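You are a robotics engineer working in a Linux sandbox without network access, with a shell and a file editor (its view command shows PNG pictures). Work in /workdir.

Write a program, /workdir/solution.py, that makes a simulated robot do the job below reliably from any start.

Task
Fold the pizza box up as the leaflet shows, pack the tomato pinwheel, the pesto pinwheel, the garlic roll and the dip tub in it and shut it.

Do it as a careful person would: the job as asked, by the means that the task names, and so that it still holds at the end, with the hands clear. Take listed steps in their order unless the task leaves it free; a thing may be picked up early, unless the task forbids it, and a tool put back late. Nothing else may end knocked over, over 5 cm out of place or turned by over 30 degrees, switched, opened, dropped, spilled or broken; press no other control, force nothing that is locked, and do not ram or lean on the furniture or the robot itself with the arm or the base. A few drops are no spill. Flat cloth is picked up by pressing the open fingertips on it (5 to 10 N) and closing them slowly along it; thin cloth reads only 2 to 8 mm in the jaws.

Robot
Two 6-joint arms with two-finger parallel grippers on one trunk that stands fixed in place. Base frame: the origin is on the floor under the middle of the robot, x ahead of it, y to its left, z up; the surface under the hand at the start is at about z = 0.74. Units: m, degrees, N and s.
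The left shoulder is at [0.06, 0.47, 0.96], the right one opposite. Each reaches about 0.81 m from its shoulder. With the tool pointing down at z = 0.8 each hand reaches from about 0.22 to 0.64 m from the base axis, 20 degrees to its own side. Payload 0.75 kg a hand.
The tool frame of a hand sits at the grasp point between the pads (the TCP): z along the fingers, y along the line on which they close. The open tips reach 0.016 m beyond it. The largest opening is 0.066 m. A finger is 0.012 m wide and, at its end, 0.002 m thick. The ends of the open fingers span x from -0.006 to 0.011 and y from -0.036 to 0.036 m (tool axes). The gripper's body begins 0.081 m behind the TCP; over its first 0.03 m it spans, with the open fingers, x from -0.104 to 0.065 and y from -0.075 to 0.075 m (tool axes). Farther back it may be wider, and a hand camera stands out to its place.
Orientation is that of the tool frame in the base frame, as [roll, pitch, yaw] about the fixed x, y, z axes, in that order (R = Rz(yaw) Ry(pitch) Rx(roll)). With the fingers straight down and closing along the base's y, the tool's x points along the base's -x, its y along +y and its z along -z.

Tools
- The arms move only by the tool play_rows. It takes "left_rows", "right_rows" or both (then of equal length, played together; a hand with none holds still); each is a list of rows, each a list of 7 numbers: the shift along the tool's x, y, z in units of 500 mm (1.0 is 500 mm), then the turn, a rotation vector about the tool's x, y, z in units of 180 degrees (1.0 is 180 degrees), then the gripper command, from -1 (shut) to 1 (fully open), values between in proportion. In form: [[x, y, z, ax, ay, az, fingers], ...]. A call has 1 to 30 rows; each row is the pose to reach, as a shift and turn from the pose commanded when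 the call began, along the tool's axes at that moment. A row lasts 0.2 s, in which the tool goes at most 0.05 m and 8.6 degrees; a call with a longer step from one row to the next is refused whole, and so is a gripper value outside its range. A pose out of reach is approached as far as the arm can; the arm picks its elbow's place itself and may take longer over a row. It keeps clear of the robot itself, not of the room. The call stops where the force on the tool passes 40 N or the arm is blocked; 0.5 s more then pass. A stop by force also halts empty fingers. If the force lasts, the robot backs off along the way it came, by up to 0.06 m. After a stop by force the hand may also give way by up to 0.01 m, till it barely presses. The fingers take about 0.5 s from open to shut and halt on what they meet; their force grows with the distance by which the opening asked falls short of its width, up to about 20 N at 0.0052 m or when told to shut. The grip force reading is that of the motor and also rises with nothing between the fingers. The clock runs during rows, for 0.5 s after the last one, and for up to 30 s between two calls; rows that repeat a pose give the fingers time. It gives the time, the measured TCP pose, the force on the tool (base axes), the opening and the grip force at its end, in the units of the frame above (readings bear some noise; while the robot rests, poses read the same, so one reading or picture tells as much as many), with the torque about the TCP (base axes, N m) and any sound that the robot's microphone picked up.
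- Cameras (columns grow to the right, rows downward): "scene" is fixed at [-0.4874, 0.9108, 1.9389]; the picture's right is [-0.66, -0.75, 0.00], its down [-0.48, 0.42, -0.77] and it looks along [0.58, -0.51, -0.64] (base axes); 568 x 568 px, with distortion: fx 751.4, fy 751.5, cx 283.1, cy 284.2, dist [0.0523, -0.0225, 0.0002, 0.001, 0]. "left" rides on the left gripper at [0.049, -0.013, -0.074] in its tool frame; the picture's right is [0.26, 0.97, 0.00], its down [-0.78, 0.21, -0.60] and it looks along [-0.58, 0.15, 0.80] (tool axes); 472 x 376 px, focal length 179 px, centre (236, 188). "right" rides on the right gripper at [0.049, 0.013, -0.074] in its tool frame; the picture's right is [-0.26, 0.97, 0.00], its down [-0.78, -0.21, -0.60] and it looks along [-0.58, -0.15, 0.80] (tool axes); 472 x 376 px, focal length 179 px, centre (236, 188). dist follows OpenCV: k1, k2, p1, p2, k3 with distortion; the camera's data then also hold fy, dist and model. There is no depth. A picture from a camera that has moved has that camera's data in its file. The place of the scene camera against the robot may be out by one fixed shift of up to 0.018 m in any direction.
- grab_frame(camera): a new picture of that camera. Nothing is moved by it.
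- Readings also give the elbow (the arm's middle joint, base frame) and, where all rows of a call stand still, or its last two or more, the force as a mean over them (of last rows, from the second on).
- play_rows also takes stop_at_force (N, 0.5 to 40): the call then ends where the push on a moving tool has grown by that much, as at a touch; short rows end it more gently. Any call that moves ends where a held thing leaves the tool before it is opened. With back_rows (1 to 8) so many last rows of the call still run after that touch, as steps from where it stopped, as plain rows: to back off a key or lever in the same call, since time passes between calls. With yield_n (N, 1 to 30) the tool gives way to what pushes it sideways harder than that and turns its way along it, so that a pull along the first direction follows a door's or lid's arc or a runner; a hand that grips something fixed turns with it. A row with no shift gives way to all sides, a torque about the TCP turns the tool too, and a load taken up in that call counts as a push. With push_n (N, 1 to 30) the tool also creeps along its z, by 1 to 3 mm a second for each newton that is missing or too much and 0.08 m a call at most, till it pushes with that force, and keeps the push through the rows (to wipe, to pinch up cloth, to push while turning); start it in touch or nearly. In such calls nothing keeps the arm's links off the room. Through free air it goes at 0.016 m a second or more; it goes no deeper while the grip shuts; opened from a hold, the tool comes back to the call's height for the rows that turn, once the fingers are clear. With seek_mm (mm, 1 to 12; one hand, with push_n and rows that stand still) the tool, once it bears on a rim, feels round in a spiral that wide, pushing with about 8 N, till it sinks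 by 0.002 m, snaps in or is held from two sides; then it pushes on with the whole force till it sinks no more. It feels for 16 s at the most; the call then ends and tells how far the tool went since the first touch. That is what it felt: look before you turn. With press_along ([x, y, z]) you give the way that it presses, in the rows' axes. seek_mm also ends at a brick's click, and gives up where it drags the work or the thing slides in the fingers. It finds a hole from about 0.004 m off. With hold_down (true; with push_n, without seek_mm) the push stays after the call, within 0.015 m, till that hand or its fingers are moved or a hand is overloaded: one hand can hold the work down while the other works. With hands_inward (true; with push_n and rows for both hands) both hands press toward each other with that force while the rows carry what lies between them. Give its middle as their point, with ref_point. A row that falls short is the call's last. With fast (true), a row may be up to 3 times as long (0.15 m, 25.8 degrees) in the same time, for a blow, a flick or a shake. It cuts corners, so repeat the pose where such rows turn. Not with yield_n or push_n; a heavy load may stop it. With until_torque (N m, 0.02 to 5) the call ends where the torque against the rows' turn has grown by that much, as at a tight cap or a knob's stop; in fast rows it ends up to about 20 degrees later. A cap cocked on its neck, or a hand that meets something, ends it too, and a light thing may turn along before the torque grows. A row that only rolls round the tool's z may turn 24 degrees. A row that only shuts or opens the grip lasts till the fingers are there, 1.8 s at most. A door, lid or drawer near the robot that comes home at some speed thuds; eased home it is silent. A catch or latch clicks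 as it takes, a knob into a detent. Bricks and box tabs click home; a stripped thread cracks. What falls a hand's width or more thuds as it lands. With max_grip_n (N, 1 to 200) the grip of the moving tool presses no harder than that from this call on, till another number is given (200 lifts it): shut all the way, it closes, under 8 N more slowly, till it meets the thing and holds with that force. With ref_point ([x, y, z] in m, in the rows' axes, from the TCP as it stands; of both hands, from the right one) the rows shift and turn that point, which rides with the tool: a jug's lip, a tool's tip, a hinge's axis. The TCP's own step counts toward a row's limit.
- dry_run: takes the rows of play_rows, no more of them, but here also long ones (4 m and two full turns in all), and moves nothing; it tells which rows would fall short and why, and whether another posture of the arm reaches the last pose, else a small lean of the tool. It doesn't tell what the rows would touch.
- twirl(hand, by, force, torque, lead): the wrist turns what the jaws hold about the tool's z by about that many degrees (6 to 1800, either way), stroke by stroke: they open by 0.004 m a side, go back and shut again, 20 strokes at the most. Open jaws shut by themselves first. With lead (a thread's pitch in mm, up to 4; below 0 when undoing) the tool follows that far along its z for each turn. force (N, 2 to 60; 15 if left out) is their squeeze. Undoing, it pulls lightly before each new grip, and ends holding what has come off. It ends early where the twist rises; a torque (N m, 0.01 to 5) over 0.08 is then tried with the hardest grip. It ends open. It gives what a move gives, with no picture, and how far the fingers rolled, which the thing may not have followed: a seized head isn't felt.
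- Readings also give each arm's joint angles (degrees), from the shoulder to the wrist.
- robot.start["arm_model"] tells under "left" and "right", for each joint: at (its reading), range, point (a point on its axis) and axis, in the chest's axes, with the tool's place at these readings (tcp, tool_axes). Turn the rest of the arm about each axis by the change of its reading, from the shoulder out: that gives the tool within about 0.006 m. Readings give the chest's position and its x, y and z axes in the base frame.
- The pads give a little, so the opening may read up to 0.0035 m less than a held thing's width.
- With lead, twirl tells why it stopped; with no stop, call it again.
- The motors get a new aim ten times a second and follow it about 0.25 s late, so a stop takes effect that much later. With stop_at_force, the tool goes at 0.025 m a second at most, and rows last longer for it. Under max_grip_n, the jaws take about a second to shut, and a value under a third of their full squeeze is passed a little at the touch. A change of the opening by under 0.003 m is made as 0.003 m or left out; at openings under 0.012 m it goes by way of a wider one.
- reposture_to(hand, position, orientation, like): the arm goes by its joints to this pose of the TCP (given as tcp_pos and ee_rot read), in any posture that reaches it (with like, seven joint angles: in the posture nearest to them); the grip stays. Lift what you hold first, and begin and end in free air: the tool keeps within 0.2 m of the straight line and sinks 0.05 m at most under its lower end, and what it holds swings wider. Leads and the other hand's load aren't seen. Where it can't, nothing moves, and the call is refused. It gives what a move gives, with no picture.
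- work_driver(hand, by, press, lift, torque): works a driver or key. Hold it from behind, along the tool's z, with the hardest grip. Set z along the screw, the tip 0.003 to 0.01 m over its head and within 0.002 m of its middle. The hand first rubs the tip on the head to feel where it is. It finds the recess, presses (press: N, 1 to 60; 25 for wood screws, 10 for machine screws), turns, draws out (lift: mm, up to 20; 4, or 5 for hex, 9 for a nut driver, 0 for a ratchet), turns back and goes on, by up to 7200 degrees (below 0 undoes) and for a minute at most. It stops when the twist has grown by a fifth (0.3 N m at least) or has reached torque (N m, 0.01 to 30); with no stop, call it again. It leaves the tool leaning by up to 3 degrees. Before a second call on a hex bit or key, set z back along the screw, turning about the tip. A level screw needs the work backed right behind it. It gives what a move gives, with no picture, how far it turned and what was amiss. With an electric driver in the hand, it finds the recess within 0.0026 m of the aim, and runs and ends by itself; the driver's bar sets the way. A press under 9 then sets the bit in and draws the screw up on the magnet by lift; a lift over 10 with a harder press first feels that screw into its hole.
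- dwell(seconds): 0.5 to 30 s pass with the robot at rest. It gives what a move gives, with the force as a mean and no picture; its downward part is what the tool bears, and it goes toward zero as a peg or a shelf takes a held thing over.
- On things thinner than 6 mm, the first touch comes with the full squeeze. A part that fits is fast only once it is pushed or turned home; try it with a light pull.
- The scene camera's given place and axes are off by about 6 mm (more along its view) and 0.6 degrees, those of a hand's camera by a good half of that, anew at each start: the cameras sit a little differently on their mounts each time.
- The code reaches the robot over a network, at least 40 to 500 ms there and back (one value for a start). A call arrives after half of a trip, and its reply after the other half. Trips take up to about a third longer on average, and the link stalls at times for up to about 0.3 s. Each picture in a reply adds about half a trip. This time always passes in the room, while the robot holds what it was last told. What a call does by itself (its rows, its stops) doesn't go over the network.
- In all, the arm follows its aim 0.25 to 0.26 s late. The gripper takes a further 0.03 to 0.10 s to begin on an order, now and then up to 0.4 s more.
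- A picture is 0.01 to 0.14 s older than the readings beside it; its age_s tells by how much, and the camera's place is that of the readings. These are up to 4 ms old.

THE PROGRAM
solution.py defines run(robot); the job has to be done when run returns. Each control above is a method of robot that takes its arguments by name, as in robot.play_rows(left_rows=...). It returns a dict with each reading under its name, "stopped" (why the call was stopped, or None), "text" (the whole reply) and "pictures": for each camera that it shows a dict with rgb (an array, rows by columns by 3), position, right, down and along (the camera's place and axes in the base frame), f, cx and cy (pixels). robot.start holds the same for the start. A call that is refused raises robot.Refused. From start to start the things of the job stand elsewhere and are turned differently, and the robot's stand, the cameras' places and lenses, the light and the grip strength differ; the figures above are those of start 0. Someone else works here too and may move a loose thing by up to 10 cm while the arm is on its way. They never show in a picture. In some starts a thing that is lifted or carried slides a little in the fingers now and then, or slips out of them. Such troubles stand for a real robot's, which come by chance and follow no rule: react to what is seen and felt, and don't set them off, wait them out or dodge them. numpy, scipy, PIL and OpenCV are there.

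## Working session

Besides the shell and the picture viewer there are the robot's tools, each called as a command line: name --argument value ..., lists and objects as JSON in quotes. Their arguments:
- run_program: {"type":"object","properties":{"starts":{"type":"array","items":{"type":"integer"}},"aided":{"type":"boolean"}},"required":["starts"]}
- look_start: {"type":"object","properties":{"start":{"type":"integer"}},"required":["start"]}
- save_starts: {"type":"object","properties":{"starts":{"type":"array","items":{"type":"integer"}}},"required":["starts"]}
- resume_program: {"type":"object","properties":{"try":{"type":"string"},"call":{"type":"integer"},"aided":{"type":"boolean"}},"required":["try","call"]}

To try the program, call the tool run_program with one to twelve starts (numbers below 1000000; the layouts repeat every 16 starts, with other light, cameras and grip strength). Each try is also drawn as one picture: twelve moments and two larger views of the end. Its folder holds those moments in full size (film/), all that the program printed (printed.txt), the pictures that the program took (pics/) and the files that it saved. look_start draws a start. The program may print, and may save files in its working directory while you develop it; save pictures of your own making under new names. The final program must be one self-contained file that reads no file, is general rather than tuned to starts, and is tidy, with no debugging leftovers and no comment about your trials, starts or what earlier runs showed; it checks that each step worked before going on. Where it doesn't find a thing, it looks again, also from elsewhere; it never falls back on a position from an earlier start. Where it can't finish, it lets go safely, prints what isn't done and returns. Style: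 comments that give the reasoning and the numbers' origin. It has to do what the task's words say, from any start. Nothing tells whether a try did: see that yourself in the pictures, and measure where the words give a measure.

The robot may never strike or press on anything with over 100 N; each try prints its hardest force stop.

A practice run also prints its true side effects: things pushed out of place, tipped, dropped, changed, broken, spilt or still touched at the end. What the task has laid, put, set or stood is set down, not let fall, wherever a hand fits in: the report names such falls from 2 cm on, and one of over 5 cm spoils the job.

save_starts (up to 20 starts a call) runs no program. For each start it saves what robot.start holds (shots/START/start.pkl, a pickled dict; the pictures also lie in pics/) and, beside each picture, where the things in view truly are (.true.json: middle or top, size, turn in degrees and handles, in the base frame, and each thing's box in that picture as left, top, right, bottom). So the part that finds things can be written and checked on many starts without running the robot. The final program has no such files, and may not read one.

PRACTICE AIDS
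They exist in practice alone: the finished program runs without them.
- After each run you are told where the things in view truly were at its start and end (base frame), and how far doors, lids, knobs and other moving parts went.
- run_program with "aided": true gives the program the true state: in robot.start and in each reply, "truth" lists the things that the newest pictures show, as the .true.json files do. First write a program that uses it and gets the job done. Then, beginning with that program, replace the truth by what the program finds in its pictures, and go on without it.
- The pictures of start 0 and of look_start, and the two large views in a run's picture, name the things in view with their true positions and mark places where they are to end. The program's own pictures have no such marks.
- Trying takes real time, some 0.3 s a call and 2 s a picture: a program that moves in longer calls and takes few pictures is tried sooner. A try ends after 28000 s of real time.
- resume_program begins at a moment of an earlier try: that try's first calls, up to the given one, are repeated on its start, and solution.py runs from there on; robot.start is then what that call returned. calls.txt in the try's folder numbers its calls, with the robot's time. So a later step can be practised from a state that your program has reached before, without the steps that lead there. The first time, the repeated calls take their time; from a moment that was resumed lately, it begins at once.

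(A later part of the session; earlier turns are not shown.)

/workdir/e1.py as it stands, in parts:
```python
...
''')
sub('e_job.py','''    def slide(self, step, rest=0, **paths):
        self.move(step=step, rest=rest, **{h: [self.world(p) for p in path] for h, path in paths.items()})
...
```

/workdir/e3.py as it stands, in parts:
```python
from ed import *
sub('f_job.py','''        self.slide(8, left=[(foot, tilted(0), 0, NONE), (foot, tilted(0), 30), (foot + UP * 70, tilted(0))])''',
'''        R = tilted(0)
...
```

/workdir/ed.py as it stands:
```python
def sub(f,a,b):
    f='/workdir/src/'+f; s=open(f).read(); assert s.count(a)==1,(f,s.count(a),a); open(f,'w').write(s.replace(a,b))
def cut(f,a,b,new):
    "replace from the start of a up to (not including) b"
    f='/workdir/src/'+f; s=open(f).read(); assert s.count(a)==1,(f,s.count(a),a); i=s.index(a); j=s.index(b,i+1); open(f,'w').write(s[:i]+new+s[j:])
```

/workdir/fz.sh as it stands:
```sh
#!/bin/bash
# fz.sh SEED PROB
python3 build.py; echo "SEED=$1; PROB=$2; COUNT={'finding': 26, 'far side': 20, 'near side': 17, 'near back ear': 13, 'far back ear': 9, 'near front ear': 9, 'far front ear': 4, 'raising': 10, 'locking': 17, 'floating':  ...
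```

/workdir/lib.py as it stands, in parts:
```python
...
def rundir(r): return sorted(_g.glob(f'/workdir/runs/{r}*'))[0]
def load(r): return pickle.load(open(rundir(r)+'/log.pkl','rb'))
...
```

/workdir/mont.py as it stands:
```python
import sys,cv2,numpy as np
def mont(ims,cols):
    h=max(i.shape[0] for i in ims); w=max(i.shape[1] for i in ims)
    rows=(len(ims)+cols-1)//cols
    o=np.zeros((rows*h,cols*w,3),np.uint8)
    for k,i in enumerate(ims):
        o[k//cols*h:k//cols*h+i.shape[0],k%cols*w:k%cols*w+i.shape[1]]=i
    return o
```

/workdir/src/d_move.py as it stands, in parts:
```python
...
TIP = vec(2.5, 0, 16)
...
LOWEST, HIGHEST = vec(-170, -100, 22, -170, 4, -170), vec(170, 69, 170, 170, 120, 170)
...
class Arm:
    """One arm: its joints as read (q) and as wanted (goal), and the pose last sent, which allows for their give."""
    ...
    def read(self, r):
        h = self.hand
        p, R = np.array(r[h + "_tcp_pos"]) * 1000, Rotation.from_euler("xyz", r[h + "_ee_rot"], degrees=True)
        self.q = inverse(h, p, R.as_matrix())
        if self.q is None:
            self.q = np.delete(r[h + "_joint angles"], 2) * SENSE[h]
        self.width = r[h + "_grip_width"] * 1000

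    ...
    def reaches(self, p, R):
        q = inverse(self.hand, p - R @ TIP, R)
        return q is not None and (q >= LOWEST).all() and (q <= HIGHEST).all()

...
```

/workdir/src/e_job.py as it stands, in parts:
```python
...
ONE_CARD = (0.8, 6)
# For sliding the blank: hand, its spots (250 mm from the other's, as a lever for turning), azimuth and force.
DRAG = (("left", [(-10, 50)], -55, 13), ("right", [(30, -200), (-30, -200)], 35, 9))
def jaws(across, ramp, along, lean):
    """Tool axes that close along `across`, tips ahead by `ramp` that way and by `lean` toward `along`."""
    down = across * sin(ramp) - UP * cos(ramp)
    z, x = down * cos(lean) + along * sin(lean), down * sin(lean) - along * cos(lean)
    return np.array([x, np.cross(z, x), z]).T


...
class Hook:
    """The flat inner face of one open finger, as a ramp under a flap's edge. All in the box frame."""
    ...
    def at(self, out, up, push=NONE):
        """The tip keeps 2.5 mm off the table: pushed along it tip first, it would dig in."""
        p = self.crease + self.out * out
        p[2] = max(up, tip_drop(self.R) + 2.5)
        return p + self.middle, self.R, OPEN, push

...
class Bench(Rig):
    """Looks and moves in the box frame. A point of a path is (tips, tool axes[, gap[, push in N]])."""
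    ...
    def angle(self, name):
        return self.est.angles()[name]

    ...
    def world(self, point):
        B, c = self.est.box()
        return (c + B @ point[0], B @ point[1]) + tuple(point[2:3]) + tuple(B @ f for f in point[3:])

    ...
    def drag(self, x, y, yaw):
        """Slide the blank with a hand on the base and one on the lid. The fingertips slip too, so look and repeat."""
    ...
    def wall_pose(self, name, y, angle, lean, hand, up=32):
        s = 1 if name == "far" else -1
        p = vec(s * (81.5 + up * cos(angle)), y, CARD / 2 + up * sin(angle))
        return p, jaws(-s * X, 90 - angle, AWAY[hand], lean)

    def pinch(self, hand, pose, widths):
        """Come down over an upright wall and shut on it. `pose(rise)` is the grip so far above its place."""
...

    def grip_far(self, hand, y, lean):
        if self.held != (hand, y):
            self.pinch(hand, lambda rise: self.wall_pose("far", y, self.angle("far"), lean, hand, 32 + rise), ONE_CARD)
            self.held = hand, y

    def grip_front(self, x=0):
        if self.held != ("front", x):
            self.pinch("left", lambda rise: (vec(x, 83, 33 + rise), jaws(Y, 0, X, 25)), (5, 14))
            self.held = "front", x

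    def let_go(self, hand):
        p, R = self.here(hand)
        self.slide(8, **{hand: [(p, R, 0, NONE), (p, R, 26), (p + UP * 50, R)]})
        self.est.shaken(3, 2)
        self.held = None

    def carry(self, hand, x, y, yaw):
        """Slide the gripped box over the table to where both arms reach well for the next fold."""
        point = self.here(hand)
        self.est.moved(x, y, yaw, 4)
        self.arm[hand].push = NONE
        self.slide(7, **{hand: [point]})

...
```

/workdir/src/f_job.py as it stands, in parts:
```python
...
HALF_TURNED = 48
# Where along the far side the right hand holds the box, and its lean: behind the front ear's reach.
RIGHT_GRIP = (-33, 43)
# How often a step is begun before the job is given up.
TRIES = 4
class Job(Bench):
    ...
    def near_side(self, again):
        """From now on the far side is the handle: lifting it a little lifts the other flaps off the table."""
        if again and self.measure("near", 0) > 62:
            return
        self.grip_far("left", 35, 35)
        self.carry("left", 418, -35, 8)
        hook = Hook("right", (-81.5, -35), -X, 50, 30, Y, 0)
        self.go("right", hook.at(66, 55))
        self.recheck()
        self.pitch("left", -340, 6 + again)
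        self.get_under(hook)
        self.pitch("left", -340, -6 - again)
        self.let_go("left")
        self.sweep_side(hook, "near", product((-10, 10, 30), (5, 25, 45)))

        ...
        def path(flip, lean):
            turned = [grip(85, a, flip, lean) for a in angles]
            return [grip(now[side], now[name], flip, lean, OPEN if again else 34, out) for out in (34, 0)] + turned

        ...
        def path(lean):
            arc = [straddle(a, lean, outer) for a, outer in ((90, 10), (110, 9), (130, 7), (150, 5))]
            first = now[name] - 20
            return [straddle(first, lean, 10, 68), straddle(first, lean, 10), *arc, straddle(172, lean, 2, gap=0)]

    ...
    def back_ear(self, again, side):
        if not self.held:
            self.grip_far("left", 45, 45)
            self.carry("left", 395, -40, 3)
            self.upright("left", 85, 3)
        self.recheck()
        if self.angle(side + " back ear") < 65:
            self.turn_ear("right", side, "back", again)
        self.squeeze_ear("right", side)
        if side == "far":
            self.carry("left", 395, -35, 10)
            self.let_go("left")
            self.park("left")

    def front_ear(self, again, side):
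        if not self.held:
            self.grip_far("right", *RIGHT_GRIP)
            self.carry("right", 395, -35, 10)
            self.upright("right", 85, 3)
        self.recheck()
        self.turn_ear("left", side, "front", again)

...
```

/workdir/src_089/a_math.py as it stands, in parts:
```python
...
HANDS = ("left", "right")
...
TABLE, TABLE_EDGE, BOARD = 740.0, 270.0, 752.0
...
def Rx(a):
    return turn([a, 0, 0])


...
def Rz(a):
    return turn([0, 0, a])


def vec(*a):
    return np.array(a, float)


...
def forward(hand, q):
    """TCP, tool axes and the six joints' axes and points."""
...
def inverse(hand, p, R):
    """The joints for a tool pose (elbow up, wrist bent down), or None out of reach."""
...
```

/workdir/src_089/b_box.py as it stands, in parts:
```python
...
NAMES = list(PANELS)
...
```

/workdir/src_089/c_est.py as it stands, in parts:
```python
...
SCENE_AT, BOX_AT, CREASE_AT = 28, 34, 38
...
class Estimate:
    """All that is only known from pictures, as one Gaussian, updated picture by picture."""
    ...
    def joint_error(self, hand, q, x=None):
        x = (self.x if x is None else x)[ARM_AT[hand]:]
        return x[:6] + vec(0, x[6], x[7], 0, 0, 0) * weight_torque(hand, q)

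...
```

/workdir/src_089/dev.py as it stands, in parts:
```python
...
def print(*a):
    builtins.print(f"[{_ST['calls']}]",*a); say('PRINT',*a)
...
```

```bash
cd /workdir && cat > t34.py <<'EOF'
from lib import *
import re
D={}
for d in sum([sorted(glob.glob(f'runs/{p}*')) for p in sys.argv[1:]],[]):
    if not glob.glob(d+'/log.pkl'): continue
    L=load(d[5:]); site={}; title={}
    lines=[(int(m[1]),m[2]) for l in open(d+'/log.txt') if (m:=re.match(r'\[(\d+)\] (.*)',l))]
    done=[(c,l[8:].split(' t ')[0]) for c,l in lines if l.startswith('== done')]
    for c,l in lines:
        if not l.startswith((' ','==','PRINT')): site.setdefault(c,l.split()[0].split('<')[0])
    for e in L:
        if e['fn']!='play_rows' or 'arm' not in e: continue
        t=next((n for c,n in done if c>=e['call']),'?')
        for h in HANDS:
            q=e['arm'][h][0]; q=q+Estimate.joint_error(None,h,q,e['x']); m=np.minimum(q-LOWEST,HIGHEST-q); j=m.argmin()
            D.setdefault((t,site.get(e['call']),h),[]).append((m[j],j,q[j]))
for k,v in D.items():
    w=min(v)
    if w[0]<7: print(k,len(v),'joint',w[1],'margin %.1f q %.1f'%(w[0],w[2]),'median %.1f'%np.median([a[0] for a in v]))
EOF
python3 t34.py 090 085 086 087 088 089 | head -50
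```

```text
('?', 'withdraw', 'right') 21 joint 2 margin -11.0 q 11.0 median 31.8
('finding the blank', 'withdraw', 'right') 12 joint 2 margin -1.1 q 20.9 median 18.2
('the near side', 'pitch', 'left') 10 joint 1 margin 6.0 q 63.0 median 7.6
('the near side', 'get_under', 'left') 5 joint 1 margin 6.0 q 63.0 median 6.7
('the near front ear', 'turn_ear', 'left') 26 joint 1 margin 6.1 q 62.9 median 13.9
('the far front ear', 'turn_ear', 'left') 25 joint 1 margin 3.0 q 66.0 median 12.1
('locking the front wall', 'seat_tabs', 'left') 44 joint 1 margin 6.3 q 62.7 median 12.9
('the near wing', 'crease', 'left') 20 joint 1 margin 3.4 q 65.6 median 8.6
('the near wing', 'settle', 'left') 18 joint 1 margin 3.5 q 65.5 median 6.7
('the far wing', 'pin', 'left') 10 joint 1 margin 4.4 q 64.6 median 9.7
('the far wing', 'crease', 'left') 20 joint 1 margin 4.4 q 64.6 median 9.5
('the far wing', 'settle', 'left') 18 joint 1 margin 4.4 q 64.6 median 9.5
('the far wing', 'lift', 'left') 10 joint 1 margin 4.4 q 64.6 median 10.4
('the flap', 'pin', 'left') 10 joint 1 margin 6.9 q 62.1 median 9.0
('the flap', 'crease', 'left') 15 joint 1 margin 6.9 q 62.1 median 7.9
('the flap', 'settle', 'left') 6 joint 1 margin 6.9 q 62.1 median 7.9
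('the flap', 'lift', 'left') 10 joint 1 margin 6.9 q 62.1 median 10.3
('?', 'seat_tabs', 'left') 48 joint 1 margin 6.6 q 62.4 median 10.7
```

```bash
cd /workdir && cat > t35.py <<'EOF'
from lib import *
for r,calls in (('099_start3010',(102,103,119,120,137,138,155,156)),('090_start1209',None)):
    L=load(r)
    if calls is None:
        import re
        calls=[int(m[1]) for l in open(rundir(r)+'/log.txt') if (m:=re.match(r'\[(\d+)\] (carry|pitch)<near_side',l))]
    for e in L:
        if e['call'] in calls:
            q=e['arm']['left'][0]; qq=q+Estimate.joint_error(None,'left',q,e['x']); p,R=forward('left',qq)[:2]
            print(r,e['call'],qq,p+R@TIP,R[:,2]*100,'far',e['x'][CREASE_AT+NAMES.index('far')].round(),'err',Estimate.joint_error(None,'left',q,e['x']))
EOF
python3 t35.py; sed -n 60,157p src/a_math.py
```

```text
099_start3010 102 [-39.4  46.5  80.5 -50.7  43.8  67.2] [422.4  23.5 772.2] [-10.  -61.2 -78.5] far 73.0 err [-0.9  0.1 -0.1  1.1 -2.6  3. ]
099_start3010 103 [-34.7  63.9  44.8 -40.7  62.9  58.5] [502.9  12.3 772.2] [-15.3 -60.1 -78.5] far 73.0 err [-0.9  0.1 -0.1  1.1 -2.6  3. ]
099_start3010 119 [-34.1  66.   40.8 -41.   65.9  57.1] [506.   13.8 771.9] [-17.8 -60.4 -77.7] far 72.0 err [-0.9  0.1 -0.1  1.1 -2.6  3. ]
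099_start3010 120 [-34.3  65.6  41.7 -41.2  65.4  57.1] [503.9  12.4 771.9] [-17.7 -60.4 -77.7] far 72.0 err [-0.9  0.1 -0.1  1.1 -2.6  3. ]
099_start3010 137 [-34.2  67.4  38.2 -41.1  67.4  55.7] [505.7  10.5 771.6] [-18.9 -60.6 -77.3] far 71.0 err [-0.9  0.2 -0.2  1.1 -2.5  3. ]
099_start3010 138 [-34.1  66.6  39.9 -41.4  66.8  56.4] [504.3  12.5 771.6] [-18.9 -60.6 -77.3] far 71.0 err [-0.9  0.2 -0.2  1.1 -2.5  3. ]
099_start3010 155 [-33.9  67.   39.1 -41.5  67.3  56. ] [505.7  13.6 771.6] [-19.2 -60.7 -77.1] far 70.0 err [-0.9  0.2 -0.3  1.2 -2.5  3. ]
099_start3010 156 [-34.   67.   39.1 -41.5  67.3  56.1] [504.5  12.5 771.6] [-19.4 -60.6 -77.1] far 70.0 err [-0.9  0.2 -0.3  1.2 -2.5  3. ]
090_start1209 97 [-35.3  61.8  48.5 -40.2  59.7  60.1] [501.7  12.1 772.5] [-12.2 -59.6 -79.3] far 76.0 err [ 0.9  0.4 -0.5 -1.7 -0.   0.2]
090_start1209 102 [-37.   63.   36.  -31.2  70.7  47.6] [502.1   6.3 811.7] [-13.4 -51.1 -84.9] far 75.0 err [ 0.8  0.4 -0.5 -1.7 -0.   0.2]
090_start1209 104 [-35.3  61.8  48.5 -40.2  59.7  60. ] [501.4  11.7 772.6] [-12.2 -59.6 -79.3] far 75.0 err [ 0.8  0.4 -0.5 -1.7 -0.   0.2]
def unit(v):
    return np.asarray(v, float) / norm(v)


def cos(a):
    return np.cos(np.radians(a))


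def sin(a):
    return np.sin(np.radians(a))


def atan2(y, x):
    return np.degrees(np.arctan2(y, x))


def wrap(a):
    return (a + 180) % 360 - 180


class Trouble(Exception):
    """A step did not come out as it should."""


# ---------------------------------------------------------------- the arm

# Link lengths from robot.start["arm_model"], with all joints turned back to zero.
UPPER = vec(59.55, 0, 300)
FORE = 300.0
WRIST_TO_TCP = 199.7
DOWN = np.diag([-1.0, 1.0, -1.0])
SHOULDER = {"left": vec(60, 470, 960), "right": vec(60, -470, 960)}


def forward(hand, q):
    """TCP, tool axes and the six joints' axes and points."""
    s = SHOULDER[hand]
    R0 = Rz(q[0])
    elbow = s + R0 @ Ry(q[1]) @ UPPER
    R2 = R0 @ Ry(q[1] + q[2])
    wrist = elbow + R2[:, 2] * FORE
    R3 = R2 @ Rz(q[3])
    R = R3 @ Ry(q[4]) @ Rz(q[5])
    axes = np.array([UP, R0[:, 1], R0[:, 1], R2[:, 2], R3[:, 1], R[:, 2]])
    return wrist + R[:, 2] * WRIST_TO_TCP, R, axes, np.array([s, s, elbow, wrist, wrist, wrist])


def inverse(hand, p, R):
    """The joints for a tool pose (elbow up, wrist bent down), or None out of reach."""
    w = p - R[:, 2] * WRIST_TO_TCP - SHOULDER[hand]
    a, skew = norm(UPPER), atan2(UPPER[0], UPPER[2])
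    c = (w @ w - a * a - FORE * FORE) / (2 * a * FORE)
    if c > 0.9995:
        return None
    bend = np.degrees(np.arccos(c))
    q0 = atan2(w[1], w[0])
    q1 = atan2(np.hypot(w[0], w[1]), w[2]) - atan2(FORE * sin(bend), a + FORE * c) - skew
    M = (Rz(q0) @ Ry(q1 + bend + skew)).T @ R
    q4 = np.degrees(np.arccos(np.clip(M[2, 2], -1, 1)))
    return vec(q0, q1, bend + skew, atan2(M[1, 2], M[0, 2]), q4, atan2(M[2, 1], -M[2, 0]))


def weight_torque(hand, q):
    """Rough torque of the arm's own weight on each joint (N m): three lumps, upper arm to hand."""
    _, R, axes, at = forward(hand, q)
    torque = np.zeros(6)
    for last, kg, c in ((1, 0.8, 0.3 * at[1] + 0.7 * at[2]), (2, 0.75, 0.4 * at[2] + 0.6 * at[3]),
                        (5, 0.9, at[3] + 90 * R[:, 2] - 12 * R[:, 0])):
        arm = (c - at[:last + 1]) / 1000
        torque[:last + 1] += 9.81 * kg * (axes[:last + 1, 1] * arm[:, 0] - axes[:last + 1, 0] * arm[:, 1])
    return torque


def tool(azimuth, lean, roll=0.0):
    """Fingers leaning from straight down toward an azimuth; at roll 0 the camera is underneath."""
    return Rz(azimuth) @ Ry(-lean) @ DOWN @ Rz(roll)


def balls(hand, q, gap):
    """The arm from the elbow on as spheres (x, y, z, radius), sized by the gripper's stated spans and by pictures.

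    The first ten are the fingers, then come the rail, the camera, the motor, the wrist and the forearm."""
    p, R, _, at = forward(hand, q)
    lens = 13 if hand == "right" else -13
    local = [(x, s * (gap / 2 + y), z, r) for x, y, z, r in
             ((2.5, 2, 12, 5), (2, 5, 0, 9), (1, 9, -15, 13), (0, 12, -32, 18), (0, 15, -55, 24)) for s in (1, -1)]
    local += [(0, y, -91, 25) for y in (-56, -28, 0, 28, 56)]
    local += [(50, lens, -82, 13), (-50, 0, -125, 16), (-88, 0, -116, 30), (-6, 0, -128, 32), (0, 0, -165, 28)]
    local = np.array(local, float)
    fore = [np.r_[at[3] + (at[2] - at[3]) * k / FORE, r]
            for k, r in ((0, 32), (50, 42), (95, 42), (150, 30), (210, 30), (255, 32), (300, 42))]
    return np.r_[np.c_[local[:, :3] @ R.T + p, local[:, 3]], fore]


def apart(a, b):
    return float((np.linalg.norm(a[:, None, :3] - b[:, :3], axis=2) - a[:, None, 3] - b[:, 3]).min())
```

```bash
cd /workdir && cat > t36.py <<'EOF'
from lib import *
def q(hand,box,p,R):
    B=Rz(box[2]); c=vec(box[0],box[1],TABLE); R=B@R; p=c+B@p
    return inverse(hand,p-R@TIP,R)
for box in ((418,-35,8),(418,-20,8),(412,-20,8),(418,-20,3)):
  for y,lean in ((35,35),(35,42),(45,45)):
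    o=[]
    for far in (76,70,64):
        p,R=Bench.wall_pose(None,'far',y,far,lean,'left'); piv=vec(0,-340,0)
        for by in (0,8):
            a=q('left',box,piv+Rx(by)@(p-piv),Rx(by)@R); o.append(None if a is None else f'{a[1]:.0f}/{a[2]:.0f}')
    hook = Hook("right", (-81.5, -35), -X, 50, 30, Y, 0)
    Q=np.array([q('right',box,*pt[:2]) for pt in [hook.at(66,55),hook.at(58,0)]+hook.path(20,145)])
    print(box,y,lean,o,'right min/max',Q.min(0).round(),Q.max(0).round())
EOF
python3 t36.py
```

```text
(418, -35, 8) 35 35 ['61/49', '65/29', '67/39', None, '77/20', None] right min/max [ 59.  25.  95. -51.  34.  -8.] [ 70.  36. 109. -41.  39.  13.]
(418, -35, 8) 35 42 ['59/58', '58/46', '63/50', '63/36', '69/40', '73/19'] right min/max [ 59.  25.  95. -51.  34.  -8.] [ 70.  36. 109. -41.  39.  13.]
(418, -35, 8) 45 45 ['57/64', '54/54', '61/57', '58/47', '65/49', '63/38'] right min/max [ 59.  25.  95. -51.  34.  -8.] [ 70.  36. 109. -41.  39.  13.]
(418, -20, 8) 35 35 ['59/54', '60/38', '64/45', '69/21', '72/32', None] right min/max [ 60.  27.  92. -49.  36.  -9.] [ 70.  38. 106. -40.  41.  11.]
(418, -20, 8) 35 42 ['57/62', '55/51', '61/54', '60/43', '66/46', '66/32'] right min/max [ 60.  27.  92. -49.  36.  -9.] [ 70.  38. 106. -40.  41.  11.]
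(418, -20, 8) 45 45 ['55/67', '52/58', '59/61', '56/52', '63/53', '60/44'] right min/max [ 60.  27.  92. -49.  36.  -9.] [ 70.  38. 106. -40.  41.  11.]
(412, -20, 8) 35 35 ['58/56', '59/42', '63/48', '66/29', '69/36', None] right min/max [ 60.  27.  93. -49.  36.  -8.] [ 71.  38. 106. -40.  41.  12.]
(412, -20, 8) 35 42 ['56/64', '54/53', '60/57', '58/46', '65/49', '64/36'] right min/max [ 60.  27.  93. -49.  36.  -8.] [ 71.  38. 106. -40.  41.  12.]
(412, -20, 8) 45 45 ['54/69', '51/61', '58/63', '54/54', '62/56', '59/47'] right min/max [ 60.  27.  93. -49.  36.  -8.] [ 71.  38. 106. -40.  41.  12.]
(418, -20, 3) 35 35 ['64/43', '71/16', '73/28', None, None, None] right min/max [ 61.  29.  89. -46.  40.  -4.] [ 72.  39. 101. -39.  46.  13.]
(418, -20, 3) 35 42 ['62/52', '61/40', '67/42', '69/25', '75/28', None] right min/max [ 61.  29.  89. -46.  40.  -4.] [ 72.  39. 101. -39.  46.  13.]
(418, -20, 3) 45 45 ['59/58', '57/49', '64/50', '62/39', '70/39', '70/25'] right min/max [ 61.  29.  89. -46.  40.  -4.] [ 72.  39. 101. -39.  46.  13.]
```

```bash
cd /workdir && cat > e4.py <<'EOF'
from ed import *
import re
cut('e_job.py','''    def grip_far(self, hand, y, lean):''','''    def grip_front(self, x=0):''','''    def grip_side(self, hand, name="far"):
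        """Take a side as a handle. Where the far one is out of reach, the box is first drawn nearer."""
        y, lean = HANDLE[hand] if name == "far" else (0, 20)
        pose = lambda rise: self.wall_pose(name, y, self.angle(name), lean, hand, 32 + rise)
        if self.held == (hand, name):
            return
        if name == "far" and not all(self.arm[hand].reaches(*self.world(pose(rise))) for rise in (-8, 50)):
            if self.angle("near") > 50:
                self.grip_side(hand, "near")
                self.carry(hand, 385, -35, 8)
                self.let_go(hand)
            else:
                self.drag(385, -35, 8)
        self.pinch(hand, pose, ONE_CARD)
        self.held = hand, name

''')
sub('e_job.py','''    def grip_front(self, x=0):
        if self.held != ("front", x):
            self.pinch("left", lambda rise: (vec(x, 83, 33 + rise), jaws(Y, 0, X, 25)), (5, 14))
            self.held = "front", x
''','''    def grip_front(self):
        self.pinch("left", lambda rise: (vec(0, 83, 33 + rise), jaws(Y, 0, X, 25)), (5, 14))
''')
sub('e_job.py','''# For sliding the blank:''','''# Where along the far side each hand holds the box, and its lean: clear of the ears that the other hand turns.
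HANDLE = {"left": (45, 45), "right": (-33, 43)}
# For sliding the blank:''')
sub('f_job.py','''# Where along the far side the right hand holds the box, and its lean: behind the front ear's reach.
RIGHT_GRIP = (-33, 43)
''','')
sub('f_job.py','''        self.grip_far("left", 35, 35)
        self.carry("left", 418, -35, 8)''','''        self.grip_side("left")
        self.carry("left", 418, -28, 8)''')
f='/workdir/src/f_job.py'; s=open(f).read()
s=s.replace('self.grip_far("left", 45, 45)','self.grip_side("left")').replace('self.grip_far("right", *RIGHT_GRIP)','self.grip_side("right")'); open(f,'w').write(s)
EOF
python3 e4.py; grep -n "grip_front\|grip_far\|\.held" src/*.py; cat > t37.py <<'EOF'
from lib import *
a=Arm.__new__(Arm)
for hand,boxes in (('left',((352,-32,8),(418,-28,8),(395,-40,3),(425,55,-12),(430,50,-15),(435,55,-12),(395,-35,5))),('right',((395,-35,10),(410,-120,15),(385,-85,15),(420,-30,0)))):
  a.hand=hand
  for box in boxes:
    B=Rz(box[2]); c=vec(box[0],box[1],TABLE); o=[]
    for far in (90,76,68):
      for rise in (-8,50):
        p,R=Bench.wall_pose(None,'far',HANDLE[hand][0],far,HANDLE[hand][1],hand,32+rise); q=inverse(hand,c+B@p-B@R@TIP,B@R)
        o.append(f"{'' if a.reaches(c+B@p,B@R) else 'X'}{q[1]:.0f}/{q[2]:.0f}" if q is not None else 'X')
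    print(hand,box,o)
EOF
python3 t37.py
```

```text
src/e_job.py:225:        if self.held == (hand, name):
src/e_job.py:235:        self.held = hand, name
src/e_job.py:237:    def grip_front(self):
src/e_job.py:244:        self.held = None
src/f_job.py:175:        if not self.held:
src/f_job.py:189:        if not self.held:
src/f_job.py:323:        self.grip_front()
src/f_job.py:351:            self.grip_front()
src/f_job.py:541:        self.held = None
src/f_job.py:621:                    self.held = None
left (352, -32, 8) ['43/93', '36/94', '48/84', '43/82', '52/78', '48/74']
left (418, -28, 8) ['50/78', '44/78', '57/66', '53/62', '62/57', '60/49']
left (395, -40, 3) ['51/76', '45/76', '58/62', '54/58', '64/53', '63/44']
left (425, 55, -12) ['57/64', '51/64', '68/41', '68/30', 'X', 'X']
left (430, 50, -15) ['61/56', '55/56', 'X78/22', 'X', 'X', 'X']
left (435, 55, -12) ['59/60', '53/60', 'X72/34', 'X', 'X', 'X']
left (395, -35, 5) ['50/79', '43/80', '56/67', '52/63', '61/59', '59/51']
right (395, -35, 10) ['53/71', '46/72', '62/53', '60/46', 'X70/38', 'X']
right (410, -120, 15) ['51/74', '45/75', '61/56', '58/49', '69/41', 'X75/19']
right (385, -85, 15) ['50/77', '43/77', '59/60', '56/54', '66/47', '68/32']
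right (420, -30, 0) ['51/75', '45/75', '59/59', '56/54', '66/48', '66/35']
```

```bash
cd /workdir && sed -i 's/self.carry(hand, 385, -35, 8)/self.carry(hand, 375, -35, 6)/; s/self.drag(385, -35, 8)/self.drag(375, -35, 6)/' src/e_job.py && ./fz.sh 5 0.6
```

```text
(no output)
```

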